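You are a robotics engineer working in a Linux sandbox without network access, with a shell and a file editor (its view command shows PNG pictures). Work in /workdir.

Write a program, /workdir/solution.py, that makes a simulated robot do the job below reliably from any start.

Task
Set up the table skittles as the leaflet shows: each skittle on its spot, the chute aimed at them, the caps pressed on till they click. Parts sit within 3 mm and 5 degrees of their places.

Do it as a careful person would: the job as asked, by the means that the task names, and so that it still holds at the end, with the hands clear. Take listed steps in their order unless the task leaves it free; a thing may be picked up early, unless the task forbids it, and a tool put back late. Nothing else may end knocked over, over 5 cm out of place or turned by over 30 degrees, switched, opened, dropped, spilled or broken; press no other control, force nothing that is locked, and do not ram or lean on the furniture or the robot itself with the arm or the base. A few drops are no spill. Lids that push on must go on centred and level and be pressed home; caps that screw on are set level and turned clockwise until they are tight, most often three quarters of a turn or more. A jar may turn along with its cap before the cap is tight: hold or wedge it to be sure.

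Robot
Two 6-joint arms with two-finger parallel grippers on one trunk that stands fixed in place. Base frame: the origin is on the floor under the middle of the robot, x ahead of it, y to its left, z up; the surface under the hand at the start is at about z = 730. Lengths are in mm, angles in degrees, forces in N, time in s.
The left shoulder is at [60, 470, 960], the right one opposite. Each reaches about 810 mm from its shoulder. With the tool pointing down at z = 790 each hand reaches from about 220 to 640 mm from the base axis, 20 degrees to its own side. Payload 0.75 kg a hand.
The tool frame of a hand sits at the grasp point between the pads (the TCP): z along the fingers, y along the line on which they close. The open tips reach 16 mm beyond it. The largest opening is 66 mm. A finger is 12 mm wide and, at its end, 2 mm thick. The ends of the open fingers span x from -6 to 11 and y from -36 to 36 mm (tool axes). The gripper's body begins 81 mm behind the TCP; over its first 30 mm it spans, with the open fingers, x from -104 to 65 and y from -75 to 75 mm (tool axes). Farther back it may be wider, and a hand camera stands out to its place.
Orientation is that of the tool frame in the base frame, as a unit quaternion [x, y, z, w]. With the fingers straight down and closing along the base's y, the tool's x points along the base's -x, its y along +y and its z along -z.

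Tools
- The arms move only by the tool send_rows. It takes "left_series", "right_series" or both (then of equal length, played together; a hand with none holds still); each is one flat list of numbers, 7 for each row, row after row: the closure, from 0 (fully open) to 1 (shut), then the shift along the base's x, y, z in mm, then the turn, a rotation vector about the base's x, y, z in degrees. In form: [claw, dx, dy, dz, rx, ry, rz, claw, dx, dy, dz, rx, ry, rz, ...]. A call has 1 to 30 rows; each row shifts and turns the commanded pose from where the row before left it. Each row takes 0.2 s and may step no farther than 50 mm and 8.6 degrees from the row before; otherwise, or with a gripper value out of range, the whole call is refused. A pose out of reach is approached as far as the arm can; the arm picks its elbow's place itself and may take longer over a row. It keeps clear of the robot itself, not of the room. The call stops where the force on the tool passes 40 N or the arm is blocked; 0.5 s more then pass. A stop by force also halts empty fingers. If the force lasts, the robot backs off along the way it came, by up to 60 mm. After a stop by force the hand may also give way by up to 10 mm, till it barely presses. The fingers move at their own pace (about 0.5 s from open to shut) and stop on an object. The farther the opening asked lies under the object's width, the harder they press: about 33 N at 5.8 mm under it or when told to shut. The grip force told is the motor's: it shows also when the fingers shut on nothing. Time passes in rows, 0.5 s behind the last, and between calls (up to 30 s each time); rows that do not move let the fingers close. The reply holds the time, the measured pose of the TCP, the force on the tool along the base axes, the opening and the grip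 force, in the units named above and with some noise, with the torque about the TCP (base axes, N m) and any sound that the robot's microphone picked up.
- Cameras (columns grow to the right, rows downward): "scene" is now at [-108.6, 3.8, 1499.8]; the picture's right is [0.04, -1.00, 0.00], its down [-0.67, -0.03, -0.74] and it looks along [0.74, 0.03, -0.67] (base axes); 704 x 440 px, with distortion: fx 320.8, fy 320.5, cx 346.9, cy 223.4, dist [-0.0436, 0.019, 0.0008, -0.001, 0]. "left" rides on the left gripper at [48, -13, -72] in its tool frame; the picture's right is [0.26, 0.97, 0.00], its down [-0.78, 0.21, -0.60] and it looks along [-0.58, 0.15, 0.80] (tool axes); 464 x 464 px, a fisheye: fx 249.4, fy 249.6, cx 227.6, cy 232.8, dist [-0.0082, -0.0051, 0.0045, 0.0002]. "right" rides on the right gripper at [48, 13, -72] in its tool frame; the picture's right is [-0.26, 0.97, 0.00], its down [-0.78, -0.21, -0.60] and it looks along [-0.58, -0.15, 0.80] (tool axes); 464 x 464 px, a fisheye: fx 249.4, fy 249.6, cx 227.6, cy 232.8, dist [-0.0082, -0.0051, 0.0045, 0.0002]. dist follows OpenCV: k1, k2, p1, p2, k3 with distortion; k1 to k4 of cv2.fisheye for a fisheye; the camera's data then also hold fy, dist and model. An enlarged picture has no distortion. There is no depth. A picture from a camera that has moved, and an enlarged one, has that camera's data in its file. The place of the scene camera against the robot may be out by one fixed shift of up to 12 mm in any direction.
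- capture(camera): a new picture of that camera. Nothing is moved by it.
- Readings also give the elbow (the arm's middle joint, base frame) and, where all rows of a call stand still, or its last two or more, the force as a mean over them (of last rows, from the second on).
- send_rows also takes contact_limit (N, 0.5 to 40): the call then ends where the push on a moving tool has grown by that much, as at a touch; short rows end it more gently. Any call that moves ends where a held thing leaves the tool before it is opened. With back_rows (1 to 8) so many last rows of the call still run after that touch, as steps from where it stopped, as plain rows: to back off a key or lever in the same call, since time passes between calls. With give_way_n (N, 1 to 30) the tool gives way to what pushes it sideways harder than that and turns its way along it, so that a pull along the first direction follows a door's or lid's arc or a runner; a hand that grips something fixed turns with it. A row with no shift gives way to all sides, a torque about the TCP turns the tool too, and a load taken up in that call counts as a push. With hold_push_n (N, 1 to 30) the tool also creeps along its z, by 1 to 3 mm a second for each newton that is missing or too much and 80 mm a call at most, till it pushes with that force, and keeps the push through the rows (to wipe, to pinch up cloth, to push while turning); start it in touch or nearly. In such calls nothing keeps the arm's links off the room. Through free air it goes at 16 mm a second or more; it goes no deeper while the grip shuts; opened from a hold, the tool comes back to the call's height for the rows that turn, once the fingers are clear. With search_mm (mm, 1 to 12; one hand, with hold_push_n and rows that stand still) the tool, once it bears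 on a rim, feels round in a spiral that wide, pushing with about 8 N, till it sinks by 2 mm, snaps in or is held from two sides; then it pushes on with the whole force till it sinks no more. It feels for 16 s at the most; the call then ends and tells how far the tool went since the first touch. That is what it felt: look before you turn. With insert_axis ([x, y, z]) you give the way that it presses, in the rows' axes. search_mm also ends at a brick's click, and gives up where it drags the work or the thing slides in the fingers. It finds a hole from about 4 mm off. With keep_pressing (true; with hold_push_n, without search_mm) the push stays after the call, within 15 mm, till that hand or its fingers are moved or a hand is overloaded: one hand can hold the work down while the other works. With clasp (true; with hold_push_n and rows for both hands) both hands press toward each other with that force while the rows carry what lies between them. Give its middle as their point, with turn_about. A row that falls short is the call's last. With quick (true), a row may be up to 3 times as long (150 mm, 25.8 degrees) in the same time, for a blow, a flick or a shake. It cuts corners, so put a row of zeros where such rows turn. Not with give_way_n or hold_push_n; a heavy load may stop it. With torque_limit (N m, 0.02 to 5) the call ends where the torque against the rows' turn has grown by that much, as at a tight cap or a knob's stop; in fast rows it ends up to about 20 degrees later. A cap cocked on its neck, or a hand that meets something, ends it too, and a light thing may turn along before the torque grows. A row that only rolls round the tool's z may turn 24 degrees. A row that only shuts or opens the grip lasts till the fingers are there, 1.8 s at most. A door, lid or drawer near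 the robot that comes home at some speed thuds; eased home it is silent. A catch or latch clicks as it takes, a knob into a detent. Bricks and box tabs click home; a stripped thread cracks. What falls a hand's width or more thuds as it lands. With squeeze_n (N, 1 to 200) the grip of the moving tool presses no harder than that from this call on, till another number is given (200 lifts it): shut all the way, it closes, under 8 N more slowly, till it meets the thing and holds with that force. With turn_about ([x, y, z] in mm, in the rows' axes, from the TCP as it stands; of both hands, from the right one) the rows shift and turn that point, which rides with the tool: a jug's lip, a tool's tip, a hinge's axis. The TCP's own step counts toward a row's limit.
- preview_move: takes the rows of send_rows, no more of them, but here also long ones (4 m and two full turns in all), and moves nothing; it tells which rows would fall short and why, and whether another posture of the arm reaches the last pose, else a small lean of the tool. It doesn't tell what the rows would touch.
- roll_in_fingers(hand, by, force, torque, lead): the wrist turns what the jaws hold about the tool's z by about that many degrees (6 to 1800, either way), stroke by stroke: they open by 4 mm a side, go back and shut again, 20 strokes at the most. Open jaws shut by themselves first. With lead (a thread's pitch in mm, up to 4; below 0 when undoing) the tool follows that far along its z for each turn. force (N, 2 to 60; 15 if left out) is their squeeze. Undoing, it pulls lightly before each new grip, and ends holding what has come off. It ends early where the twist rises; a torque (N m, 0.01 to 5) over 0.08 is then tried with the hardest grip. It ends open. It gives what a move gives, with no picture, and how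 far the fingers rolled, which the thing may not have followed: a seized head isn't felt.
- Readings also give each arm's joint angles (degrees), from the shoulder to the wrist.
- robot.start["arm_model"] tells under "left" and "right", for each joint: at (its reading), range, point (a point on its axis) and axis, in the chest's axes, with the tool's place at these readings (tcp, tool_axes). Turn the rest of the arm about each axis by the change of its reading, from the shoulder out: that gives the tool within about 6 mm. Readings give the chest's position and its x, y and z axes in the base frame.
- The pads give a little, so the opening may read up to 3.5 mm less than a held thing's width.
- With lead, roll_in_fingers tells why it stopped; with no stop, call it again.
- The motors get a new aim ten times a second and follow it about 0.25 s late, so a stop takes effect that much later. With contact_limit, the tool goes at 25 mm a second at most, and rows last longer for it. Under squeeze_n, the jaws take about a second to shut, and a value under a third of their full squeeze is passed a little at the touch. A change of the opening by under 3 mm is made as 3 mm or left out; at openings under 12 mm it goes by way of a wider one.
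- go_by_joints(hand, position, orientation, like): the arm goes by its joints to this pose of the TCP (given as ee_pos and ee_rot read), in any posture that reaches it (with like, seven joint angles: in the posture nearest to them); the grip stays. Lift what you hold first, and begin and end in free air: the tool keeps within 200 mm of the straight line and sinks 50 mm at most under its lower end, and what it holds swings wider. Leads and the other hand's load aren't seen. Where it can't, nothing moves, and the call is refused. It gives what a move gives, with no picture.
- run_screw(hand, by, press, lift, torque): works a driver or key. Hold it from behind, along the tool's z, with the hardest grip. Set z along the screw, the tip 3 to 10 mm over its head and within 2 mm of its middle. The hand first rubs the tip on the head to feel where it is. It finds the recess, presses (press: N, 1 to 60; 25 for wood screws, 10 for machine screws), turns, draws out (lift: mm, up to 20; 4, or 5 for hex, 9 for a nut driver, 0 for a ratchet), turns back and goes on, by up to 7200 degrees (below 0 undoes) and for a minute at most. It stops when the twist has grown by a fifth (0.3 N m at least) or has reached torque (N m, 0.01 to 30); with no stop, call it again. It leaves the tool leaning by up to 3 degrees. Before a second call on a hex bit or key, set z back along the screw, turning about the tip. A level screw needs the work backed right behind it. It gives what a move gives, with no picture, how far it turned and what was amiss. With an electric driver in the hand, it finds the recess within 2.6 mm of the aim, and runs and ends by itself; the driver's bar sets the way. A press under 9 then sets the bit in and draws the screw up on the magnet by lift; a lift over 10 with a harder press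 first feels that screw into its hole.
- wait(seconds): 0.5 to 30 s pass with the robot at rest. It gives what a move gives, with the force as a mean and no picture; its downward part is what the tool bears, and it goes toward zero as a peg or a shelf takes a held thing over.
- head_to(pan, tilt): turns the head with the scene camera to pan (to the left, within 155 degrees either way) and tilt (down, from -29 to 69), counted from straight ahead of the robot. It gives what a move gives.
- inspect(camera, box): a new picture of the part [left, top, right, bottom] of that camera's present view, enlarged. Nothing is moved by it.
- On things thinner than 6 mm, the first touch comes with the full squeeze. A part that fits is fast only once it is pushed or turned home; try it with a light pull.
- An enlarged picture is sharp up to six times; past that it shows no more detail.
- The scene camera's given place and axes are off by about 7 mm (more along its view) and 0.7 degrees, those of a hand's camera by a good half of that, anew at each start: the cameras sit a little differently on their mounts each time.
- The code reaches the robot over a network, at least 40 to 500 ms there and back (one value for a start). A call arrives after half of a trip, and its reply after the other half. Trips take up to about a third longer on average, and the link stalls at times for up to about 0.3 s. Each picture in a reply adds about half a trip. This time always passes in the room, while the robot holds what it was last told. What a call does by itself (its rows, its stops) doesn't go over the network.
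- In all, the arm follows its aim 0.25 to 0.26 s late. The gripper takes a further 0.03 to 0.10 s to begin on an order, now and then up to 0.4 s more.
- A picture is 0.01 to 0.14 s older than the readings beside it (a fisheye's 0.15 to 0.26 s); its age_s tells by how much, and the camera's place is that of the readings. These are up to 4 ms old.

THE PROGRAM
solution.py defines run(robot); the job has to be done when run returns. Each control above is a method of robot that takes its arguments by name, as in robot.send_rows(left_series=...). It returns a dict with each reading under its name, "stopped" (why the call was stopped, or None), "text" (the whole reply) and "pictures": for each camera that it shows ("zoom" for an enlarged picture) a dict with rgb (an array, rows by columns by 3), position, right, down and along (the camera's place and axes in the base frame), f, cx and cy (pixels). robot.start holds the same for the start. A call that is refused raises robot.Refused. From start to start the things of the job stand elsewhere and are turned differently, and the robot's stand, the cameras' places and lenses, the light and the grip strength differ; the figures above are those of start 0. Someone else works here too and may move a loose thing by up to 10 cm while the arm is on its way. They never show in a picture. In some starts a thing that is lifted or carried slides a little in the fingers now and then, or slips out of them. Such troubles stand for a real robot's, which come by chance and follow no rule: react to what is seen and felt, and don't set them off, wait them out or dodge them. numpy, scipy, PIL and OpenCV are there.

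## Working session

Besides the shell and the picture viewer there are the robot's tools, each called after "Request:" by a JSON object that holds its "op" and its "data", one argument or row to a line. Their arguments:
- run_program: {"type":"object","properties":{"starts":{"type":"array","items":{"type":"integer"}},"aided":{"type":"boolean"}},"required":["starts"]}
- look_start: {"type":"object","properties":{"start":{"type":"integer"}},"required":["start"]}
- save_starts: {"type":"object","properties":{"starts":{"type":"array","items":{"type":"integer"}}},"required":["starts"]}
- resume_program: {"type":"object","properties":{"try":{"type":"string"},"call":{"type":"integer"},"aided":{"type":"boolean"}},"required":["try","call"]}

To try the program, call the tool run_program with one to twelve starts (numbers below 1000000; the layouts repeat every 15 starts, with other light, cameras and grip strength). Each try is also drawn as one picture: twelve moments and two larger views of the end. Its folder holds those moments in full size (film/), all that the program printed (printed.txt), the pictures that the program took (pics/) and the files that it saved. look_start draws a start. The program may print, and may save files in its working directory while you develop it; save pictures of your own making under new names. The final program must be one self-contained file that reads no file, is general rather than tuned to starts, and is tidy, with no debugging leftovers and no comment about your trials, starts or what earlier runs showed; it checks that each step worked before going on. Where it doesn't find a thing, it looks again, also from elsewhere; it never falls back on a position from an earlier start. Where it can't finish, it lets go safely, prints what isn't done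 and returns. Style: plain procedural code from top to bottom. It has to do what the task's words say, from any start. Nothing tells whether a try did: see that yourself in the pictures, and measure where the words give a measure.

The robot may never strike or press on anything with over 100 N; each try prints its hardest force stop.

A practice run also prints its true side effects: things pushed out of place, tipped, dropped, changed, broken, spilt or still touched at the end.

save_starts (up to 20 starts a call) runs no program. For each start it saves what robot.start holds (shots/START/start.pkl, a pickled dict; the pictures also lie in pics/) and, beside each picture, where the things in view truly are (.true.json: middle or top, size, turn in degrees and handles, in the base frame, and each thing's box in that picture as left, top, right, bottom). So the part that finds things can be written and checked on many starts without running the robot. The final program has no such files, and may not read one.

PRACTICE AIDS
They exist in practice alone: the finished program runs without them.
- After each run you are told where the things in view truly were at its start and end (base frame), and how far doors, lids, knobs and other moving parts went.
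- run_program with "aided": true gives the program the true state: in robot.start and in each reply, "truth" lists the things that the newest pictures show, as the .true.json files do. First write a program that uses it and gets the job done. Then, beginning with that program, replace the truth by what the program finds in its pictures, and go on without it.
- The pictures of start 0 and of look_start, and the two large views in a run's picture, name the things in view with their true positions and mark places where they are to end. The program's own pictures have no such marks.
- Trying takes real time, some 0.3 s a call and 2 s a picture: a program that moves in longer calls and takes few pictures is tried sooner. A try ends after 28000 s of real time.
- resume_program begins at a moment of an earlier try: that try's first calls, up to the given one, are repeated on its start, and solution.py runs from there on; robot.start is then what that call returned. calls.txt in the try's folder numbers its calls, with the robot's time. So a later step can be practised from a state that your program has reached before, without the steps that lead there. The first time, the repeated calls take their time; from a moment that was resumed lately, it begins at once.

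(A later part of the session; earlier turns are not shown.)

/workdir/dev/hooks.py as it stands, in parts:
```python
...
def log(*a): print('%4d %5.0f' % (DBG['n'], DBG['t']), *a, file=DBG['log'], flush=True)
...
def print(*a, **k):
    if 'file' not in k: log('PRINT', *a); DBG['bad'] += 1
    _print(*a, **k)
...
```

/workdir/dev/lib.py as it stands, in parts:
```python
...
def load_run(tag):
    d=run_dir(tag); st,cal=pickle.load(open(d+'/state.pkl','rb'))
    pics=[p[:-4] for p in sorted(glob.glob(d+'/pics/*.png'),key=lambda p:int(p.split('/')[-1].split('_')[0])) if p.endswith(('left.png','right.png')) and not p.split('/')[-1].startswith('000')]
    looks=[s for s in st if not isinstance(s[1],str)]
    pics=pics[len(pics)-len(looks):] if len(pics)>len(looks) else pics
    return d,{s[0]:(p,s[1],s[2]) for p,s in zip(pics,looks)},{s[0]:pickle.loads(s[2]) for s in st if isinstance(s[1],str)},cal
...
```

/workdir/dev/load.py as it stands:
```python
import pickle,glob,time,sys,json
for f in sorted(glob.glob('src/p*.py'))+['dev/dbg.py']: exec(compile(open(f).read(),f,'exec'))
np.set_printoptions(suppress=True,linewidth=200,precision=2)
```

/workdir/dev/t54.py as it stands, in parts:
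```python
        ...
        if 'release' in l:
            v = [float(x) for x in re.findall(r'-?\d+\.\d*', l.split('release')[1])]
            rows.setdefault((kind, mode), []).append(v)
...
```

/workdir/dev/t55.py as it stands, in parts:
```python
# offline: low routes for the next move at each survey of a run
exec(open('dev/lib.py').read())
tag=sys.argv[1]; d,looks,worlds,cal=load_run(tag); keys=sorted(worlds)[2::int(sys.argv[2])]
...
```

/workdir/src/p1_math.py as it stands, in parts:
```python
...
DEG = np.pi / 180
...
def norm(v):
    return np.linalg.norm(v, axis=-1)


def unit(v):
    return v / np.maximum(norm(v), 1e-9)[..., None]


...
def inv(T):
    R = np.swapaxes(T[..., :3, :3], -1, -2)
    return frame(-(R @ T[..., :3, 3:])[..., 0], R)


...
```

Request:
{"op": "run_program", "data": {
  "starts": [99,100,101,102,104,108,109,112]
}}

```text
start 99: the program ran to its end; ended at 2398 s after 1037 calls; force stops 0; side effects: none; picture: runs/023_start99/film.png
truly, at the start (base frame, mm): skittle board middle [523.0, -71.0, 759.0], turned -88.0 degrees; side rail middle [661.0, 55.0, 745.0], turned -90.0 degrees; side rail middle [666.0, -227.0, 745.0], turned -86.0 degrees; green back board middle [279.0, -387.0, 755.0], turned -96.0 degrees; red chute middle [749.0, 365.0, 762.0], turned -36.0 degrees; pale skittle middle [436.0, 213.0, 766.0], turned -83.0 degrees; pale skittle middle [499.0, 213.0, 766.0], turned -179.0 degrees; pale skittle middle [516.0, 303.0, 766.0], turned -140.0 degrees; pale skittle middle [564.0, 221.0, 766.0], turned 9.0 degrees; red skittle middle [637.0, 213.0, 766.0], turned 23.0 degrees; pale skittle middle [606.0, 325.0, 766.0], turned -25.0 degrees; pale skittle middle [298.0, 94.0, 766.0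], turned -90.0 degrees; pale skittle middle [321.0, 267.0, 766.0], turned -93.0 degrees; pale skittle middle [306.0, 186.0, 766.0], turned -74.0 degrees; cream ball middle [658.0, -373.0, 744.0], turned -89.0 degrees; cream ball middle [692.0, -428.0, 744.0], turned -120.0 degrees
truly, at the end (base frame, mm): skittle board middle [523.0, -71.0, 759.0], turned -88.0 degrees; side rail middle [611.0, -177.0, 763.0], turned 92.0 degrees; side rail middle [443.0, -185.0, 763.0], turned -88.0 degrees; green back board middle [531.0, -277.0, 773.0], turned -178.0 degrees; red chute middle [518.0, 40.0, 780.0], turned -88.0 degrees; pale skittle middle [556.0, -213.0, 784.0], turned 145.0 degrees; pale skittle middle [555.0, -156.0, 784.0], turned -26.0 degrees; pale skittle middle [530.0, -243.0, 784.0], turned -92.0 degrees; pale skittle middle [525.0, -130.0, 784.0], turned 86.0 degrees; red skittle middle [526.0, -186.0, 784.0], turned 69.0 degrees; pale skittle middle [470.0, -188.0, 784.0], turned 67.0 degrees; pale skittle middle [584.0, -182.0, 784.0], turned 123.0 degrees; pale skittle middle [500.0, -214.0, 784.0], turned 88.0 degrees; pale skittle middle [499.0, -158.0, 784.0], turned -161.0 degrees; cream ball middle [582.0, 1.0, 764.0], turned -136.0 degrees; cream ball middle [458.0, -4.0, 764.0], turned -133.0 degrees
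the cap is not where it was seen
the pale skittle does not sit in its place
the skittles are set up

start 100: the program ran to its end; ended at 2541 s after 1137 calls; force stops 0; side effects: none; picture: runs/023_start100/film.png
truly, at the start (base frame, mm): skittle board middle [410.0, -90.0, 759.0], turned -102.0 degrees; side rail middle [599.0, 63.0, 745.0], turned -98.0 degrees; side rail middle [658.0, -187.0, 745.0], turned -85.0 degrees; green back board middle [735.0, -424.0, 755.0], turned 37.0 degrees; red chute middle [749.0, 352.0, 762.0], turned -84.0 degrees; pale skittle middle [515.0, 187.0, 766.0], turned -104.0 degrees; pale skittle middle [610.0, 322.0, 766.0], turned -165.0 degrees; pale skittle middle [515.0, 361.0, 766.0], turned 117.0 degrees; pale skittle middle [662.0, 163.0, 766.0], turned -41.0 degrees; red skittle middle [488.0, 233.0, 766.0], turned -36.0 degrees; pale skittle middle [656.0, 370.0, 766.0], turned -18.0 degrees; pale skittle middle [366.0, 202.0, 766.0], turned 24.0 degrees; pale skittle middle [408.0, 282.0, 766.0], turned 100.0 degrees; pale skittle middle [561.0, 403.0, 766.0], turned -91.0 degrees; cream ball middle [518.0, -446.0, 744.0], turned 77.0 degrees; cream ball middle [304.0, -459.0, 744.0], turned 150.0 degrees
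truly, at the end (base frame, mm): skittle board middle [409.0, -90.0, 759.0], turned -102.0 degrees; side rail middle [468.0, -216.0, 763.0], turned -102.0 degrees; side rail middle [304.0, -180.0, 763.0], turned 78.0 degrees; green back board middle [366.0, -291.0, 773.0], turned 168.0 degrees; red chute middle [433.0, 18.0, 780.0], turned -102.0 degrees; pale skittle middle [418.0, -182.0, 784.0], turned 94.0 degrees; pale skittle middle [406.0, -238.0, 784.0], turned 1.0 degrees; pale skittle middle [330.0, -190.0, 784.0], turned 31.0 degrees; pale skittle middle [439.0, -216.0, 784.0], turned 113.0 degrees; red skittle middle [383.0, -204.0, 784.0], turned -138.0 degrees; pale skittle middle [371.0, -259.0, 784.0], turned 47.0 degrees; pale skittle middle [396.0, -147.0, 784.0], turned -124.0 degrees; pale skittle middle [362.0, -169.0, 784.0], turned -123.0 degrees; pale skittle middle [351.0, -224.0, 784.0], turned -58.0 degrees; cream ball middle [485.0, -35.0, 764.0], turned 66.0 degrees; cream ball middle [364.0, -9.0, 764.0], turned -73.0 degrees
the left arm was stopped: stopped in row 8 (left hand): the held thing left the tool; the commanded pose is now the measured one
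the right arm was stopped: stopped in row 11 (right hand): the held thing left the tool; the commanded pose is now the measured one
the rail is not where it was seen
the right arm was stopped: stopped in row 7 (right hand): the held thing left the tool; the commanded pose is now the measured one
the cap lies otherwise than it seemed
the pale skittle does not sit in its place
the pale skittle does not sit in its place
the pale skittle does not sit in its place
the pale skittle does not sit in its place
the skittles are set up

start 101: the program ran to its end; ended at 2042 s after 886 calls; force stops 0; side effects: none; picture: runs/023_start101/film.png
truly, at the start (base frame, mm): skittle board middle [523.0, -62.0, 759.0], turned -91.0 degrees; side rail middle [660.0, 55.0, 745.0], turned -90.0 degrees; side rail middle [660.0, -195.0, 745.0], turned -90.0 degrees; green back board middle [711.0, -374.0, 755.0], turned 178.0 degrees; red chute middle [723.0, 261.0, 762.0], turned -61.0 degrees; pale skittle middle [581.0, 227.0, 766.0], turned -105.0 degrees; pale skittle middle [500.0, 188.0, 766.0], turned -96.0 degrees; pale skittle middle [440.0, 380.0, 766.0], turned -114.0 degrees; pale skittle middle [529.0, 298.0, 766.0], turned -114.0 degrees; red skittle middle [632.0, 334.0, 766.0], turned -147.0 degrees; pale skittle middle [537.0, 372.0, 766.0], turned -71.0 degrees; pale skittle middle [363.0, 172.0, 766.0], turned 77.0 degrees; pale skittle middle [421.0, 256.0, 766.0], turned -37.0 degrees; pale skittle middle [433.0, 334.0, 766.0], turned 164.0 degrees; cream ball middle [333.0, -131.0, 744.0], turned 65.0 degrees; cream ball middle [726.0, -314.0, 744.0], turned -88.0 degrees
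truly, at the end (base frame, mm): skittle board middle [524.0, -64.0, 759.0], turned -90.0 degrees; side rail middle [606.0, -174.0, 763.0], turned 90.0 degrees; side rail middle [438.0, -173.0, 763.0], turned -90.0 degrees; green back board middle [522.0, -269.0, 773.0], turned 180.0 degrees; red chute middle [525.0, 47.0, 780.0], turned -90.0 degrees; pale skittle middle [522.0, -122.0, 784.0], turned -44.0 degrees; pale skittle middle [578.0, -178.0, 784.0], turned 68.0 degrees; pale skittle middle [464.0, -178.0, 784.0], turned 64.0 degrees; pale skittle middle [494.0, -150.0, 784.0], turned 65.0 degrees; red skittle middle [522.0, -179.0, 784.0], turned -85.0 degrees; pale skittle middle [493.0, -207.0, 784.0], turned 112.0 degrees; pale skittle middle [550.0, -151.0, 784.0], turned -43.0 degrees; pale skittle middle [550.0, -208.0, 784.0], turned -172.0 degrees; pale skittle middle [521.0, -235.0, 784.0], turned 148.0 degrees; cream ball middle [586.0, 6.0, 764.0], turned -138.0 degrees; cream ball middle [462.0, 7.0, 764.0], turned -112.0 degrees
the skittles are set up

start 102: the program ran to its end; ended at 2271 s after 1020 calls; force stops 0; side effects: none; picture: runs/023_start102/film.png
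truly, at the start (base frame, mm): skittle board middle [415.0, -60.0, 759.0], turned -92.0 degrees; side rail middle [629.0, 91.0, 745.0], turned -95.0 degrees; side rail middle [567.0, -157.0, 745.0], turned -104.0 degrees; green back board middle [394.0, -490.0, 755.0], turned 3.0 degrees; red chute middle [678.0, 298.0, 762.0], turned 63.0 degrees; pale skittle middle [576.0, 142.0, 766.0], turned 106.0 degrees; pale skittle middle [343.0, 237.0, 766.0], turned -78.0 degrees; pale skittle middle [507.0, 307.0, 766.0], turned -89.0 degrees; pale skittle middle [549.0, 200.0, 766.0], turned -88.0 degrees; red skittle middle [503.0, 221.0, 766.0], turned -106.0 degrees; pale skittle middle [576.0, 276.0, 766.0], turned -107.0 degrees; pale skittle middle [443.0, 205.0, 766.0], turned -102.0 degrees; pale skittle middle [460.0, 262.0, 766.0], turned -14.0 degrees; pale skittle middle [293.0, 207.0, 766.0], turned -38.0 degrees; cream ball middle [749.0, -458.0, 744.0], turned -177.0 degrees; cream ball middle [573.0, -501.0, 744.0], turned -135.0 degrees
truly, at the end (base frame, mm): skittle board middle [415.0, -60.0, 759.0], turned -92.0 degrees; side rail middle [495.0, -173.0, 763.0], turned -92.0 degrees; side rail middle [328.0, -168.0, 763.0], turned -92.0 degrees; green back board middle [410.0, -264.0, 773.0], turned -2.0 degrees; red chute middle [417.0, 51.0, 780.0], turned -92.0 degrees; pale skittle middle [468.0, -177.0, 784.0], turned -91.0 degrees; pale skittle middle [385.0, -144.0, 784.0], turned 24.0 degrees; pale skittle middle [382.0, -204.0, 784.0], turned -176.0 degrees; pale skittle middle [440.0, -147.0, 784.0], turned 151.0 degrees; red skittle middle [411.0, -176.0, 784.0], turned 161.0 degrees; pale skittle middle [356.0, -173.0, 784.0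], turned -49.0 degrees; pale skittle middle [415.0, -117.0, 784.0], turned 151.0 degrees; pale skittle middle [410.0, -232.0, 784.0], turned 29.0 degrees; pale skittle middle [439.0, -204.0, 784.0], turned -40.0 degrees; cream ball middle [355.0, 12.0, 764.0], turned 158.0 degrees; cream ball middle [479.0, 8.0, 764.0], turned -61.0 degrees
the pale skittle does not sit in its place
the skittles are set up

start 104: the program ran to its end; ended at 2941 s after 1278 calls; force stops 0; side effects: none; picture: runs/023_start104/film.png
truly, at the start (base frame, mm): skittle board middle [525.0, -70.0, 759.0], turned -90.0 degrees; side rail middle [660.0, 55.0, 745.0], turned -90.0 degrees; side rail middle [657.0, -199.0, 745.0], turned -92.0 degrees; green back board middle [740.0, -443.0, 755.0], turned 124.0 degrees; red chute middle [698.0, 300.0, 762.0], turned -2.0 degrees; pale skittle middle [522.0, 179.0, 766.0], turned -97.0 degrees; pale skittle middle [489.0, 285.0, 766.0], turned -106.0 degrees; pale skittle middle [442.0, 342.0, 766.0], turned 40.0 degrees; pale skittle middle [529.0, 233.0, 766.0], turned -90.0 degrees; red skittle middle [643.0, 219.0, 766.0], turned 84.0 degrees; pale skittle middle [577.0, 234.0, 766.0], turned 147.0 degrees; pale skittle middle [401.0, 33.0, 766.0], turned -132.0 degrees; pale skittle middle [322.0, 225.0, 766.0], turned -175.0 degrees; pale skittle middle [535.0, 295.0, 766.0], turned 2.0 degrees; cream ball middle [356.0, -225.0, 744.0], turned -113.0 degrees; cream ball middle [485.0, -362.0, 744.0], turned 9.0 degrees
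truly, at the end (base frame, mm): skittle board middle [522.0, -66.0, 759.0], turned -90.0 degrees; side rail middle [606.0, -176.0, 763.0], turned 90.0 degrees; side rail middle [438.0, -175.0, 763.0], turned -91.0 degrees; green back board middle [522.0, -270.0, 773.0], turned 180.0 degrees; red chute middle [524.0, 44.0, 780.0], turned -90.0 degrees; pale skittle middle [550.0, -151.0, 784.0], turned 8.0 degrees; pale skittle middle [521.0, -238.0, 784.0], turned -58.0 degrees; pale skittle middle [466.0, -178.0, 784.0], turned -140.0 degrees; pale skittle middle [523.0, -123.0, 784.0], turned 60.0 degrees; red skittle middle [663.0, 151.0, 740.0], turned 9.0 degrees; pale skittle middle [551.0, -209.0, 784.0], turned 163.0 degrees; pale skittle middle [578.0, -181.0, 784.0], turned -57.0 degrees; pale skittle middle [494.0, -152.0, 784.0], turned 65.0 degrees; pale skittle middle [493.0, -209.0, 784.0], turned -39.0 degrees; cream ball middle [585.0, 4.0, 764.0], turned -27.0 degrees; cream ball middle [461.0, 4.0, 764.0], turned 59.0 degrees
the right arm was stopped: stopped in row 5 (right hand): the held thing left the tool; the commanded pose is now the measured one
the left arm was stopped: stopped in row 13 (left hand): the held thing left the tool; the commanded pose is now the measured one
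the right arm was stopped: stopped in row 27 (right hand): the held thing left the tool; the commanded pose is now the measured one
no red skittle is within reach
no red skittle is within reach
no red skittle is within reach
no red skittle is within reach
no red skittle is within reach
no red skittle is within reach
no red skittle is within reach
no red skittle is within reach
no red skittle is within reach
no red skittle is within reach
not done: red skittle

start 108: the program ran to its end; ended at 2379 s after 1071 calls; force stops 0; side effects: none; picture: runs/023_start108/film.png
truly, at the start (base frame, mm): skittle board middle [531.0, -76.0, 759.0], turned -90.0 degrees; side rail middle [739.0, 317.0, 745.0], turned -67.0 degrees; side rail middle [677.0, -202.0, 745.0], turned -91.0 degrees; green back board middle [713.0, -519.0, 755.0], turned -34.0 degrees; red chute middle [621.0, 342.0, 762.0], turned -96.0 degrees; pale skittle middle [622.0, 214.0, 766.0], turned -59.0 degrees; pale skittle middle [463.0, 182.0, 766.0], turned -97.0 degrees; pale skittle middle [507.0, 345.0, 766.0], turned -66.0 degrees; pale skittle middle [508.0, 244.0, 766.0], turned -116.0 degrees; red skittle middle [515.0, 291.0, 766.0], turned -102.0 degrees; pale skittle middle [537.0, 191.0, 766.0], turned -83.0 degrees; pale skittle middle [300.0, 19.0, 766.0], turned 89.0 degrees; pale skittle middle [323.0, 168.0, 766.0], turned 72.0 degrees; pale skittle middle [387.0, 192.0, 766.0], turned -62.0 degrees; cream ball middle [393.0, -215.0, 744.0], turned 101.0 degrees; cream ball middle [771.0, -396.0, 744.0], turned 130.0 degrees
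truly, at the end (base frame, mm): skittle board middle [531.0, -76.0, 759.0], turned -90.0 degrees; side rail middle [615.0, -186.0, 763.0], turned -90.0 degrees; side rail middle [447.0, -187.0, 763.0], turned -90.0 degrees; green back board middle [532.0, -281.0, 773.0], turned 0.0 degrees; red chute middle [531.0, 34.0, 780.0], turned -90.0 degrees; pale skittle middle [559.0, -218.0, 784.0], turned 49.0 degrees; pale skittle middle [531.0, -135.0, 784.0], turned 38.0 degrees; pale skittle middle [475.0, -191.0, 784.0], turned 116.0 degrees; pale skittle middle [502.0, -220.0, 784.0], turned 63.0 degrees; red skittle middle [530.0, -191.0, 784.0], turned 17.0 degrees; pale skittle middle [560.0, -163.0, 784.0], turned 36.0 degrees; pale skittle middle [587.0, -191.0, 784.0], turned 86.0 degrees; pale skittle middle [532.0, -247.0, 784.0], turned 42.0 degrees; pale skittle middle [504.0, -163.0, 784.0], turned -137.0 degrees; cream ball middle [593.0, -6.0, 764.0], turned 140.0 degrees; cream ball middle [469.0, -6.0, 764.0], turned 132.0 degrees
the pale skittle does not sit in its place
the pale skittle does not sit in its place
the pale skittle does not sit in its place
the pale skittle does not sit in its place
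the pale skittle does not sit in its place
the pale skittle does not sit in its place
the skittles are set up

start 109: the program ran to its end; ended at 2716 s after 1100 calls; force stops 0; side effects: none; picture: runs/023_start109/film.png
truly, at the start (base frame, mm): skittle board middle [519.0, -70.0, 759.0], turned -90.0 degrees; side rail middle [648.0, 66.0, 745.0], turned -93.0 degrees; side rail middle [650.0, -231.0, 745.0], turned -95.0 degrees; green back board middle [485.0, -526.0, 755.0], turned -30.0 degrees; red chute middle [732.0, 378.0, 762.0], turned -132.0 degrees; pale skittle middle [501.0, 195.0, 766.0], turned -82.0 degrees; pale skittle middle [578.0, 285.0, 766.0], turned -88.0 degrees; pale skittle middle [390.0, 302.0, 766.0], turned 163.0 degrees; pale skittle middle [594.0, 202.0, 766.0], turned -85.0 degrees; red skittle middle [676.0, 256.0, 766.0], turned 44.0 degrees; pale skittle middle [591.0, 397.0, 766.0], turned 177.0 degrees; pale skittle middle [372.0, 136.0, 766.0], turned 178.0 degrees; pale skittle middle [378.0, 193.0, 766.0], turned 160.0 degrees; pale skittle middle [330.0, 261.0, 766.0], turned 126.0 degrees; cream ball middle [294.0, -181.0, 744.0], turned 113.0 degrees; cream ball middle [663.0, -438.0, 744.0], turned -84.0 degrees
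truly, at the end (base frame, mm): skittle board middle [519.0, -70.0, 759.0], turned -90.0 degrees; side rail middle [603.0, -179.0, 763.0], turned -90.0 degrees; side rail middle [435.0, -181.0, 763.0], turned 91.0 degrees; green back board middle [519.0, -275.0, 773.0], turned -180.0 degrees; red chute middle [518.0, 41.0, 780.0], turned -89.0 degrees; pale skittle middle [549.0, -157.0, 784.0], turned 68.0 degrees; pale skittle middle [520.0, -241.0, 784.0], turned -88.0 degrees; pale skittle middle [492.0, -214.0, 784.0], turned -12.0 degrees; pale skittle middle [519.0, -128.0, 784.0], turned -69.0 degrees; red skittle middle [520.0, -185.0, 784.0], turned 89.0 degrees; pale skittle middle [463.0, -186.0, 784.0], turned 103.0 degrees; pale skittle middle [577.0, -184.0, 784.0], turned -168.0 degrees; pale skittle middle [549.0, -214.0, 784.0], turned 87.0 degrees; pale skittle middle [492.0, -157.0, 784.0], turned -54.0 degrees; cream ball middle [580.0, 0.0, 764.0], turned -62.0 degrees; cream ball middle [456.0, -1.0, 764.0], turned -83.0 degrees
the pale skittle does not sit in its place
the pale skittle does not sit in its place
the skittles are set up

start 112: the program ran to its end; ended at 2244 s after 924 calls; force stops 0; side effects: none; picture: runs/023_start112/film.png
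truly, at the start (base frame, mm): skittle board middle [489.0, -78.0, 759.0], turned -87.0 degrees; side rail middle [631.0, 38.0, 745.0], turned -88.0 degrees; side rail middle [663.0, -206.0, 745.0], turned -93.0 degrees; green back board middle [687.0, -423.0, 755.0], turned 89.0 degrees; red chute middle [680.0, 277.0, 762.0], turned -145.0 degrees; pale skittle middle [503.0, 242.0, 766.0], turned 88.0 degrees; pale skittle middle [502.0, 312.0, 766.0], turned 158.0 degrees; pale skittle middle [440.0, 387.0, 766.0], turned 63.0 degrees; pale skittle middle [572.0, 197.0, 766.0], turned 166.0 degrees; red skittle middle [647.0, 185.0, 766.0], turned -98.0 degrees; pale skittle middle [566.0, 349.0, 766.0], turned -147.0 degrees; pale skittle middle [322.0, 89.0, 766.0], turned -119.0 degrees; pale skittle middle [298.0, 204.0, 766.0], turned -152.0 degrees; pale skittle middle [447.0, 204.0, 766.0], turned -3.0 degrees; cream ball middle [625.0, -365.0, 744.0], turned -81.0 degrees; cream ball middle [383.0, -392.0, 744.0], turned 3.0 degrees
truly, at the end (base frame, mm): skittle board middle [489.0, -78.0, 759.0], turned -87.0 degrees; side rail middle [579.0, -183.0, 763.0], turned 93.0 degrees; side rail middle [412.0, -192.0, 763.0], turned -87.0 degrees; green back board middle [502.0, -283.0, 773.0], turned -177.0 degrees; red chute middle [482.0, 33.0, 780.0], turned -87.0 degrees; pale skittle middle [527.0, -219.0, 784.0], turned -29.0 degrees; pale skittle middle [499.0, -250.0, 784.0], turned -154.0 degrees; pale skittle middle [438.0, -196.0, 784.0], turned -114.0 degrees; pale skittle middle [522.0, -164.0, 784.0], turned 35.0 degrees; red skittle middle [494.0, -192.0, 784.0], turned -50.0 degrees; pale skittle middle [468.0, -224.0, 784.0],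 turned 35.0 degrees; pale skittle middle [552.0, -190.0, 784.0], turned -116.0 degrees; pale skittle middle [466.0, -166.0, 784.0], turned 122.0 degrees; pale skittle middle [493.0, -137.0, 784.0], turned -165.0 degrees; cream ball middle [547.0, -4.0, 764.0], turned -48.0 degrees; cream ball middle [423.0, -12.0, 764.0], turned -174.0 degrees
the pale skittle does not sit in its place
the pale skittle does not sit in its place
the pale skittle does not sit in its place
the skittles are set up
```

```bash
cd /workdir; ls runs/023_start99 runs/023_start99/film; cat v/t14.txt | cut -c1-150; cat v/t17.txt | cut -c1-200; for d in runs/023_*; do echo $d $(grep -c "heard: snap" $d/log.txt) $(grep "TEXT" $d/log.txt | grep -v "snap\|held thing" | cut -c12-90); done
```

```text
runs/023_start99:
calls.txt
film
film.png
log.txt
pics
printed.txt
solution.py
state.pkl

runs/023_start99/film:
00_0s.png
01_83s.png
02_138s.png
03_244s.png
04_389s.png
05_545s.png
06_838s.png
07_1102s.png
08_1371s.png
09_1691s.png
10_1974s.png
11_2398s.png
0 t 20 board 0.88 miss [] [] shift [ 7.35 16.34] raw dev 2.2 affine res 1.1 minshare 0.92 [[269, -251], [387, -376], [502, -388], [369, -438]]
1 t 34 board 0.89 miss [] [] shift [-1.52 -6.73] raw dev 1.4 affine res 0.8 minshare 0.90 [[373, -408], [422, -370], [491, -522], [381, -294]]
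2 t 91 board 0.87 miss [] [] shift [-15.3    0.33] raw dev 3.8 affine res 1.2 minshare 0.96 [[298, -524], [322, -362], [518, -450], [378, -406]]
3 t 28 board 0.87 miss [] [] shift [-5.38 -2.97] raw dev 5.9 affine res 1.2 minshare 0.78 [[256, -394], [484, -423], [543, -541], [627, -352]]
4 t 24 board 0.86 miss [] [] shift [11.32  3.47] raw dev 2.3 affine res 0.6 minshare 0.96 [[425, -427], [487, -372], [456, -336], [531, -328]]
5 t 21 board 0.90 miss [] [] shift [-4.94 -2.04] raw dev 2.4 affine res 1.4 minshare 0.82 [[300, -351], [474, -350], [388, -398], [658, -388]]
6 t 24 board 0.90 miss [] [] shift [-0.14  6.86] raw dev 5.1 affine res 1.3 minshare 0.92 [[373, -355], [518, -467], [517, -359], [522, -409]]
7 t 22 board 0.87 miss [] [] shift [  8.01 -18.98] raw dev 8.2 affine res 0.8 minshare 0.61 [[344, -228], [530, -379], [456, -381], [642, -453]]
8 t 23 board 0.87 miss [] [] shift [-6.92  0.62] raw dev 2.4 affine res 0.8 minshare 0.92 [[346, -355], [428, -369], [477, -535], [286, -282]]
9 t 25 board 0.89 miss [] [] shift [-7.94 12.75] raw dev 2.1 affine res 0.7 minshare 0.96 [[342, -504], [378, -404], [517, -375], [483, -346]]
10 t 20 board 0.89 miss [] [] shift [5.   1.65] raw dev 6.1 affine res 1.0 minshare 0.86 [[374, -515], [432, -385], [528, -371], [305, -370]]
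11 t 19 board 0.89 miss [] [] shift [-4.83  5.31] raw dev 3.2 affine res 1.3 minshare 0.97 [[345, -424], [361, -363], [515, -461], [462, -345]]
12 t 19 board 0.92 miss [] [] shift [-11.09 -10.22] raw dev 8.7 affine res 0.9 minshare 0.94 [[254, -255], [382, -360], [510, -423], [229, -295]]
13 t 25 board 0.89 miss [] [] shift [-5.23  3.21] raw dev 2.7 affine res 0.9 minshare 0.82 [[383, -393], [544, -495], [488, -527], [624, -330]]
14 t 19 board 0.87 miss [] [] shift [-8.01 -0.65] raw dev 2.3 affine res 1.0 minshare 0.95 [[296, -363], [354, -379], [367, -497], [407, -478]]
0 24s [[-0.0, 2.0], [2.0, -2.0]] rail:6.4/2
1 25s [[2.0, 1.0], [1.0, 1.0]] rail:7.5/2
2 9s [[-1.0, -1.0], [2.0, 1.0]] rail:3.4/1 rail:3.5/1
3 27s [[-6.0, 1.0], [-1.0, -2.0]] AWAY chut:0.4/1 rail:4.4/2
4 29s [[-0.0, 4.0], [0.0, -4.0]] rail:6.2/2 chut:2.7/2
5 8s [[-3.0, -1.0], [-2.0, 2.0]] 
6 23s [[4.0, -6.0], [4.0, 1.0]] rail:4.0/2
7 22s [[1.0, -1.0], [3.0, -1.0]] rail:6.1/2
8 21s [[-3.0, -3.0], [2.0, 2.0]] rail:3.6/2 chut:3.0/1
9 19s [[1.0, -4.0], [1.0, -1.0]] rail:4.5/2
10 17s [[-2.0, -2.0], [2.0, 1.0]] rail:5.0/1 chut:6.0/1
11 20s [[3.0, 3.0], [-0.0, 2.0]] rail:5.1/2 ball:2.5/1
12 20s [[3.0, 2.0], [-3.0, -0.0]] rail:3.4/2 cap:3.9/1
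13 24s [[-8.0, 2.0], [0.0, -1.0]] AWAY pale:0.3/1 rail:6.4/2 chut:3.5/1
14 24s [[-2.0, -4.0], [1.0, 3.0]] rail:5.3/2
runs/023_start100 4
runs/023_start101 4
runs/023_start102 4
runs/023_start104 4
runs/023_start108 4
runs/023_start109 4
runs/023_start112 4
runs/023_start99 4
```

```bash
cd /workdir; cat > dev/check.py <<'EOF'
# stdin lines: start | board x y yaw | 2 rails, back board, chute (x y) | 9 skittles | 2 balls
import sys, numpy as np
from scipy.optimize import least_squares
SP=np.array([[115.6+(i+j)*28.3,(i-j)*28.3] for i in (0,1,-1) for j in (0,1,-1)])
FIX=np.array([[110.5,84],[110.5,-84],[205.6,0],[-110.6,0]]); RG=np.array([[-70.3,62],[-70.3,-62]])
for line in sys.stdin:
    if not line.strip(): continue
    s,b,f,k,r=[np.array(x.split(),float) for x in line.split('|')]
    f,k,r=[x.reshape(-1,2) for x in (f,k,r)]
    def loc(p,P): c,s_=np.cos(p[2]),np.sin(p[2]); return (P-p[:2])@np.array([[c,-s_],[s_,c]])
    def err(p,P,Q): d=loc(p,P)[:,None]-Q; return d[np.arange(len(P)),np.linalg.norm(d,axis=2).argmin(1)]
    p=least_squares(lambda p:np.r_[(p[:2]-b[:2])*2,err(p,f,FIX).ravel(),err(p,r,RG).ravel(),(p[2]-np.radians(b[2]))*60],[*b[:2],np.radians(b[2])],loss='soft_l1').x
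    n=lambda e:np.linalg.norm(e,axis=1).round(1)
    print(int(s[0]),'fixed',n(err(p,f,FIX)),'skittles',n(err(p,k,SP)),'mean',err(p,k,SP).mean(0).round(1),'balls',n(err(p,r,RG)))
EOF
python dev/check.py <<'EOF'
99|523 -71 -88|611 -177 443 -185 531 -277 518 40|556 -213 555 -156 530 -243 525 -130 526 -186 470 -188 584 -182 500 -214 499 -158|582 1 458 -4
100|409 -90 -102|468 -216 304 -180 366 -291 433 18|418 -182 406 -238 330 -190 439 -216 383 -204 371 -259 396 -147 362 -169 351 -224|485 -35 364 -9
101|524 -64 -90|606 -174 438 -173 522 -269 525 47|522 -122 578 -178 464 -178 494 -150 522 -179 493 -207 550 -151 550 -208 521 -235|586 6 462 7
102|415 -60 -92|495 -173 328 -168 410 -264 417 51|468 -177 385 -144 382 -204 440 -147 411 -176 356 -173 415 -117 410 -232 439 -204|355 12 479 8
108|531 -76 -90|615 -186 447 -187 532 -281 531 34|559 -218 531 -135 475 -191 502 -220 530 -191 560 -163 587 -191 532 -247 504 -163|593 -6 469 -6
109|519 -70 -90|603 -179 435 -181 519 -275 518 41|549 -157 520 -241 492 -214 519 -128 520 -185 463 -186 577 -184 549 -214 492 -157|580 0 456 -1
112|489 -78 -87|579 -183 412 -192 502 -283 482 33|527 -219 499 -250 438 -196 522 -164 494 -192 468 -224 552 -190 466 -166 493 -137|547 -4 423 -12
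EOF
grep -h -B12 "does not sit" runs/023_start108/log.txt | grep -E "seen|sink|release|fit pale|fit board|PRINT|fingers" | sed -E 's/ +/ /g; s/pale skittle/ps/' | cut -c1-100 | head -50
```

```text
99 fixed [1.1 0.3 0.5 0.7] skittles [1.1 1.2 0.3 0.2 1.6 1.3 2.3 2.  1.8] mean [-1.1 -0.2] balls [0.7 0.6]
100 fixed [0.  0.4 0.3 0.2] skittles [0.7 1.3 1.2 1.4 2.  1.9 1.2 1.2 0.8] mean [ 0.3 -0.8] balls [0.4 0.8]
101 fixed [1.1 0.8 0.4 0.3] skittles [1.3 2.1 2.1 0.9 0.6 1.1 1.2 0.7 1.4] mean [-0.6 -1. ] balls [0.3 0.4]
102 fixed [0.9 0.1 1.6 1. ] skittles [0.3 2.5 1.2 1.3 0.9 1.2 2.5 0.2 0.6] mean [-0.6 -0. ] balls [0.2 0.7]
108 fixed [0.5 0.4 0.8 0.6] skittles [2.  0.2 0.8 1.1 1.5 0.5 1.1 1.4 1.1] mean [-0.7 -0.2] balls [0.4 0.1]
109 fixed [1.1 0.2 0.8 0.4] skittles [1.7 1.3 1.1 1.  1.  0.5 1.8 1.5 1.4] mean [-0.4  1. ] balls [0.7 1.1]
112 fixed [0.6 1.2 0.5 0.5] skittles [1.2 0.6 1.7 0.9 2.4 1.7 0.6 0.7 0.5] mean [-0.1 -0.6] balls [0.3 0.6]
 422 976 seen [-0.9 -0.5 3.1]
 424 979 fit ps share 0.93 sight 0.77 n 52 [-0. 0.2 0.1] [0.5 0.3 0. ]
 424 979 fit board share 0.93 sight 0.30 n 148 [-0.8 -0. 0.3] [-0.1 0. -0. ]
 424 979 seen [-0.4 1. 2.8]
 425 980 sink [0.7 0.9]
 425 980 release [0.7 0.9] F [-3.4 -2.2 3. ]
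 426 982 fingers 34 33.7 F [-4.3 -1.5 0.7]
 428 984 fit board share 0.92 sight 0.34 n 173 [0.4 0.1 0.6] [-0. -0. -0.]
 428 984 fit ps share 0.83 sight 1.00 n 58 [-2. -2. 0.] [ 0. -0. 0.]
 428 984 PRINT the ps does not sit in its place
 465 1057 seen [0.6 1.3 4.1]
 467 1059 fit ps share 0.91 sight 0.73 n 48 [-0.1 -0.1 0.1] [ 0.3 -0.3 -0. ]
 467 1059 fit board share 0.93 sight 0.30 n 152 [-0.5 -0. 0.4] [-0.1 0. 0. ]
 467 1059 seen [-1.1 0.3 2.3]
 468 1061 sink [ 1.6 -0.4]
 468 1061 release [ 1.6 -0.4] F [-1.9 -1.6 0.6]
 469 1062 fingers 34 33.7 F [-3.1 -1.6 0.2]
 471 1064 fit board share 0.93 sight 0.34 n 173 [0.1 0.3 0.4] [-0.1 -0. -0.1]
 471 1064 fit ps share 0.91 sight 1.00 n 65 [ 0.5 -2.9 0. ] [ 0. 0. -0.]
 471 1064 PRINT the ps does not sit in its place
 631 1429 fit ps share 0.97 sight 0.55 n 43 [ 0.3 0.2 -0.1] [ 0.5 -1. -0. ]
 631 1429 fit board share 0.93 sight 0.23 n 114 [-0. -0.3 0.5] [-0.1 0. -0.1]
 631 1429 seen [1.1 1. 3. ]
 632 1430 sink [ 1. -0.4]
 632 1430 release [ 1. -0.4] F [-2.6 -1.6 0.1]
 633 1432 fingers 34 33.7 F [-1.4 -0.6 0.8]
 635 1434 fit board share 0.93 sight 0.30 n 151 [-0.2 0.1 0.2] [-0.1 -0.1 0.1]
 635 1434 fit ps share 0.91 sight 1.00 n 70 [-2.4 -0.1 0. ] [ 0. 0. -0.]
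 635 1434 PRINT the ps does not sit in its place
 887 2005 fit ps share 0.95 sight 0.76 n 53 [ 0.2 -0. 0.1] [-0. -0.4 0. ]
 887 2005 fit board share 0.95 sight 0.24 n 125 [-0.4 -0. 0.5] [-0.1 -0.1 0.1]
 887 2005 seen [ 0.9 -0.8 2.8]
 888 2007 sink [0.9 0.8]
 888 2007 release [0.9 0.8] F [-3.7 -3. 2.6]
 889 2009 fingers 34 33.7 F [-1.7 -0.9 0.4]
 891 2011 fit board share 0.98 sight 0.24 n 126 [-0. -0.3 0.5] [-0. 0.1 0. ]
 891 2011 fit ps share 0.78 sight 1.00 n 52 [-2.7 1.1 0. ] [-0. -0. 0.]
 891 2011 PRINT the ps does not sit in its place
 926 2078 fit ps share 0.86 sight 0.72 n 46 [-0. 0.6 -0. ] [ 0.2 -1.2 0.1]
 926 2078 fit board share 0.95 sight 0.27 n 137 [-0.4 -0.1 0.4] [-0.1 0.1 0.1]
 926 2078 seen [0.9 0.8 3.6]
 927 2080 sink [1.4 0.5]
 927 2080 release [1.4 0.5] F [0.3 1.2 1.5]
 928 2081 fingers 34 33.7 F [-0.8 0. 1.4]
 930 2083 fit board share 0.96 sight 0.23 n 122 [ 0.4 -0. 0.5] [-0. 0. -0.]
 930 2083 fit ps share 0.91 sight 1.00 n 63 [-2.2 1.9 0. ] [-0. -0. 0.]
 930 2083 PRINT the ps does not sit in its place
 950 2125 fit ps share 0.93 sight 0.68 n 30 [0.8 0.4 0.2] [-0.8 -0.6 0. ]
 950 2125 fit board share 0.93 sight 0.27 n 136 [-0.7 -0.1 0.7] [-0.1 -0. 0.1]
 950 2125 seen [0.3 0.6 3.5]
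```

```bash
cd /workdir; cat > dev/truth023.txt <<'EOF'
99|523 -71 -88|611 -177 443 -185 531 -277 518 40|556 -213 555 -156 530 -243 525 -130 526 -186 470 -188 584 -182 500 -214 499 -158|582 1 458 -4
100|409 -90 -102|468 -216 304 -180 366 -291 433 18|418 -182 406 -238 330 -190 439 -216 383 -204 371 -259 396 -147 362 -169 351 -224|485 -35 364 -9
101|524 -64 -90|606 -174 438 -173 522 -269 525 47|522 -122 578 -178 464 -178 494 -150 522 -179 493 -207 550 -151 550 -208 521 -235|586 6 462 7
102|415 -60 -92|495 -173 328 -168 410 -264 417 51|468 -177 385 -144 382 -204 440 -147 411 -176 356 -173 415 -117 410 -232 439 -204|355 12 479 8
108|531 -76 -90|615 -186 447 -187 532 -281 531 34|559 -218 531 -135 475 -191 502 -220 530 -191 560 -163 587 -191 532 -247 504 -163|593 -6 469 -6
109|519 -70 -90|603 -179 435 -181 519 -275 518 41|549 -157 520 -241 492 -214 519 -128 520 -185 463 -186 577 -184 549 -214 492 -157|580 0 456 -1
112|489 -78 -87|579 -183 412 -192 502 -283 482 33|527 -219 499 -250 438 -196 522 -164 494 -192 468 -224 552 -190 466 -166 493 -137|547 -4 423 -12
EOF
cat > dev/t56.py <<'EOF'
# skittle placing: before release, after release, truth; in axes (away from camera, across)
exec(open('dev/lib.py').read())
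import re
src=open('dev/check.py').read().split('for line in sys.stdin')[0]; exec(src)
def loc(p,P): c,s_=np.cos(p[2]),np.sin(p[2]); return (P-p[:2])@np.array([[c,-s_],[s_,c]])
def err(p,P,Q): d=loc(p,P)[:,None]-Q; return d[np.arange(len(P)),np.linalg.norm(d,axis=2).argmin(1)]
rows=[]
for line in open('dev/truth%s.txt'%sys.argv[1]):
    s,b,f,k,r=[np.array(x.split(),float) for x in line.split('|')]; f,k,r=[x.reshape(-1,2) for x in (f,k,r)]
    p=least_squares(lambda p:np.r_[(p[:2]-b[:2])*2,err(p,f,FIX).ravel(),err(p,r,RG).ravel(),(p[2]-np.radians(b[2]))*60],[*b[:2],np.radians(b[2])],loss='soft_l1').x
    K=loc(p,k); d,looks,worlds,cal=load_run('%s_start%d'%(sys.argv[1],s[0]))
    L=open(d+'/log.txt').read().split('\n')
    for i,l in enumerate(L):
        if ('PLACED' in l or 'does not sit' in l) and 'skittle' in l:
            n=int(l.split()[0]); pth,T,items=looks[n]; keys=sorted(looks); pth0,T0,it0=looks[keys[keys.index(n)-1]]
            B=[x for x in items if x[0]=='board'][-1][2]; S=[x for x in items if 'skittle' in x[0]][-1][2]
            after=(inv(B)@S)[:3,3]; j=norm(SP-after[:2]).argmin()
            B0=[x for x in it0 if x[0]=='board'][-1][2]; S0=[x for x in it0 if 'skittle' in x[0]][-1][2]
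            before=inv(B0)@S0; eye=inv(B)[:3,3]; a=unit(after[:2]-eye[:2]); A=np.array([a,[-a[1],a[0]]])
            rel=[x for x in L[:i] if 'release' in x][-1]; v=[float(x) for x in re.findall(r'-?\d+\.\d*',rel.split('release')[1])]
            tr=K[norm(K-SP[j]).argmin()]-SP[j] if 'PLACED' in l else np.full(2,np.nan)
            tool=inv(B0)@it0[0][2]
            rows.append([s[0],n,*A@(before[:2,3]-SP[j]),*A@before[:2,2]/DEG,*A@(after[:2]-SP[j]),*A@tr,v[1],v[4],np.degrees(np.arccos(-tool[2,2])),np.degrees(np.arctan2(norm(after[:2]-eye[:2]),eye[2])),(inv(S0)@it0[0][2])[2,3]])
R=np.array(rows); pickle.dump(R,open('v/t56.pkl','wb'))
print('before',R[:,2:4].mean(0),R[:,2:4].std(0),'tilt',R[:,4:6].mean(0),R[:,4:6].std(0))
print('after',R[:,6:8].mean(0),R[:,6:8].std(0)); D=R[:,6:8]-R[:,2:4]; print('after-before',D.mean(0),D.std(0))
ok=~np.isnan(R[:,8]); E=R[ok,8:10]-R[ok,6:8]; print('truth-after',E.mean(0),E.std(0)); E=R[ok,8:10]-R[ok,2:4]; print('truth-before',E.mean(0),E.std(0))
for c,nm in ((4,'tiltA'),(5,'tiltC'),(10,'above'),(11,'Fz'),(12,'tooltilt'),(13,'viewangle')): print(nm,[round(np.corrcoef(R[:,c],D[:,k])[0,1],2) for k in (0,1)])
np.set_printoptions(precision=1)
print(R[~ok][:,[0,1,2,3,4,5,6,7,10,11,12,13,14]])
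EOF
export OMP_NUM_THREADS=1; python dev/t56.py 023
```

```text
before [0.05 0.01] [1.56 0.93] tilt [-0.12 -0.01] [3.01 1.02]
after [0.37 0.16] [1.4  0.79]
after-before [0.32 0.15] [1.91 0.92]
truth-after [ 0.18 -0.34] [0.63 0.54]
truth-before [ 0.19 -0.26] [1.57 0.82]
tiltA [np.float64(0.69), np.float64(0.25)]
tiltC [np.float64(0.41), np.float64(0.42)]
above [np.float64(0.13), np.float64(-0.15)]
Fz [np.float64(0.05), np.float64(-0.02)]
tooltilt [np.float64(0.02), np.float64(-0.15)]
viewangle [np.float64(0.08), np.float64(0.19)]
[[  99.   814.    -0.    -0.6    0.4    0.2    2.2   -0.6   -0.4    3.6    8.7   12.2   69.5]
 [ 100.   541.    -2.6    1.5   -0.1    0.2   -4.2    1.1   -2.4    4.    36.8    5.4   67.1]
 [ 100.   679.    -0.9    0.     3.7   -0.2    2.1   -1.4    0.7    5.1    8.6   10.5   71.4]
 [ 100.   751.     3.     3.4   -8.3   -3.5   -1.4    1.7   -4.1    2.1   38.8    6.7   87.5]
 [ 100.  1032.    -0.    -1.     0.4   -0.1    2.2    0.     0.3    3.8   16.9    7.3   69.4]
 [ 102.   608.    -1.1    1.6    0.2    0.2    0.7    2.9    0.6    0.8   41.5    8.6   67.3]
 [ 108.   428.    -0.8   -0.7    0.8   -0.1    2.5   -1.3    0.9    3.    16.2   10.9   66. ]
 [ 108.   471.     0.    -1.1    0.3   -0.1    2.6    1.3   -0.4    0.6   17.    10.8   68.5]
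 [ 108.   635.    -1.4   -0.3    1.3   -0.3    2.1   -1.1   -0.4    0.1   11.1   16.    71.9]
 [ 108.   891.    -1.2    0.2    1.7   -0.1    2.8    0.4    0.8    2.6   16.5   11.3   66.4]
 [ 108.   930.    -0.2   -1.2    0.7    0.1    2.9   -0.2    0.5    1.5   14.7   11.5   71.2]
 [ 108.   954.     0.2   -0.6    0.7    0.3    2.1    1.6   -1.     0.7   25.1    6.2   67.9]
 [ 109.   653.    -3.5   -0.1   10.1    4.    -2.     0.9   -0.8    2.     7.5   11.5   63.8]
 [ 109.   871.     0.8   -0.2   -0.3    0.3   -4.7    0.4   -0.3    0.6    7.3   10.6   69.3]
 [ 112.   435.    -1.     0.3    0.8    0.1    2.1    1.3   -0.3    0.5   13.3   12.1   73.5]
 [ 112.   536.    -0.9    0.     1.1    0.2    2.     1.7   -2.     4.2   48.    12.1   64.7]
 [ 112.   605.     0.8   -0.1   -0.    -0.2    2.3   -0.2    0.3    4.6    8.3   12.    69.4]]
```

```bash
cd /workdir; export OMP_NUM_THREADS=1; python - <<'EOF'
import pickle,numpy as np
np.set_printoptions(suppress=True,linewidth=200,precision=1)
R=pickle.load(open('v/t56.pkl','rb')); D=R[:,6:8]-R[:,2:4]
print(np.sort(D[:,0])); print(np.sort(D[:,1])); print(np.sort(R[:,4]))
EOF
cat dev/see.py; python dev/see.py 023_start108 2.4 120,130,330,400 424 428 631 635 887 891
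```

```text
[-5.5 -5.2 -4.7 -4.4 -4.  -3.1 -1.6 -1.6 -1.5 -1.4 -1.4 -1.2 -1.1 -1.1 -0.8 -0.8 -0.7 -0.6 -0.5 -0.3 -0.3 -0.3 -0.3 -0.2 -0.2 -0.1 -0.1  0.   0.1  0.1  0.1  0.1  0.1  0.2  0.2  0.2  0.3  0.3  0.3
  0.3  0.4  0.4  0.4  0.4  0.4  0.4  0.4  0.5  0.6  0.7  0.7  0.7  0.8  0.9  1.   1.1  1.3  1.4  1.5  1.5  1.7  1.7  1.8  1.9  1.9  1.9  2.   2.2  2.2  2.5  2.6  2.6  2.9  3.1  3.1  3.1  3.3  3.3
  3.5  4. ]
[-1.6 -1.5 -1.4 -1.4 -1.3 -1.3 -1.2 -1.2 -1.1 -1.  -1.  -1.  -0.9 -0.9 -0.8 -0.7 -0.6 -0.6 -0.6 -0.5 -0.3 -0.3 -0.3 -0.3 -0.2 -0.2 -0.2 -0.2 -0.2 -0.1 -0.1 -0.1 -0.  -0.  -0.  -0.   0.   0.   0.
  0.1  0.1  0.2  0.2  0.2  0.2  0.2  0.2  0.3  0.3  0.3  0.4  0.4  0.5  0.5  0.5  0.6  0.6  0.7  0.7  0.7  0.9  0.9  1.   1.   1.   1.   1.   1.1  1.2  1.2  1.4  1.4  1.4  1.4  1.5  1.6  1.9  1.9
  2.3  2.4]
[-13.  -11.6 -11.1  -8.3  -7.6  -0.8  -0.7  -0.6  -0.6  -0.4  -0.3  -0.3  -0.3  -0.3  -0.3  -0.3  -0.2  -0.2  -0.2  -0.1  -0.1  -0.1  -0.1  -0.1  -0.   -0.   -0.   -0.    0.    0.    0.    0.1   0.1
   0.1   0.1   0.1   0.1   0.1   0.1   0.2   0.2   0.2   0.2   0.2   0.2   0.3   0.3   0.3   0.3   0.3   0.3   0.3   0.3   0.3   0.4   0.4   0.4   0.4   0.5   0.5   0.7   0.7   0.8   0.8   0.9   1.
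   1.    1.1   1.3   1.4   1.5   1.7   1.7   1.7   1.8   2.    3.2   3.6   3.7  10.1]
exec(open('dev/load.py').read())
def run_dir(tag): return sorted(glob.glob('runs/'+tag+'*'))[0] if not tag.startswith('runs') else tag
def load_run(tag):
    d=run_dir(tag); st,cal=pickle.load(open(d+'/state.pkl','rb'))
    pics=[p[:-4] for p in sorted(glob.glob(d+'/pics/*.png'),key=lambda p:int(p.split('/')[-1].split('_')[0])) if p.endswith(('left.png','right.png')) and not p.split('/')[-1].startswith('000')]
    looks=[s for s in st if not isinstance(s[1],str)]
    pics=pics[len(pics)-len(looks):] if len(pics)>len(looks) else pics
    return d,{s[0]:(p,s[1],s[2]) for p,s in zip(pics,looks)},{s[0]:pickle.loads(s[2]) for s in st if isinstance(s[1],str)},cal
def shape_of(n): return BOARD if n=='board' else KINDS[n]['shape']
if __name__=='__main__':
    d,looks,worlds,cal=load_run(sys.argv[1]); scale=float(sys.argv[2]); ims=[]; crop=None
    for a in sys.argv[3:]:
        if ',' in a: crop=[int(int(x)*scale) for x in a.split(',')]; continue
        p,T,items=looks[int(a)]; v=loadpic(p); last={}
        for it in items[1:]:
            if it[0]!='other': last[it[0]]=(shape_of(it[0]),it[2])
        im=overlay(v,[(fingers_shape(items[0][1]),items[0][2]),*last.values()],scale)
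        if crop: im=im[crop[1]:crop[3],crop[0]:crop[2]].copy()
        cv2.putText(im,a,(5,20),0,.7,(0,255,255),2); ims.append(im)
    cv2.imwrite('v/see.jpg',grid(ims,min(len(ims),max(1,int(1900//ims[0].shape[1])))),[1,88])
```

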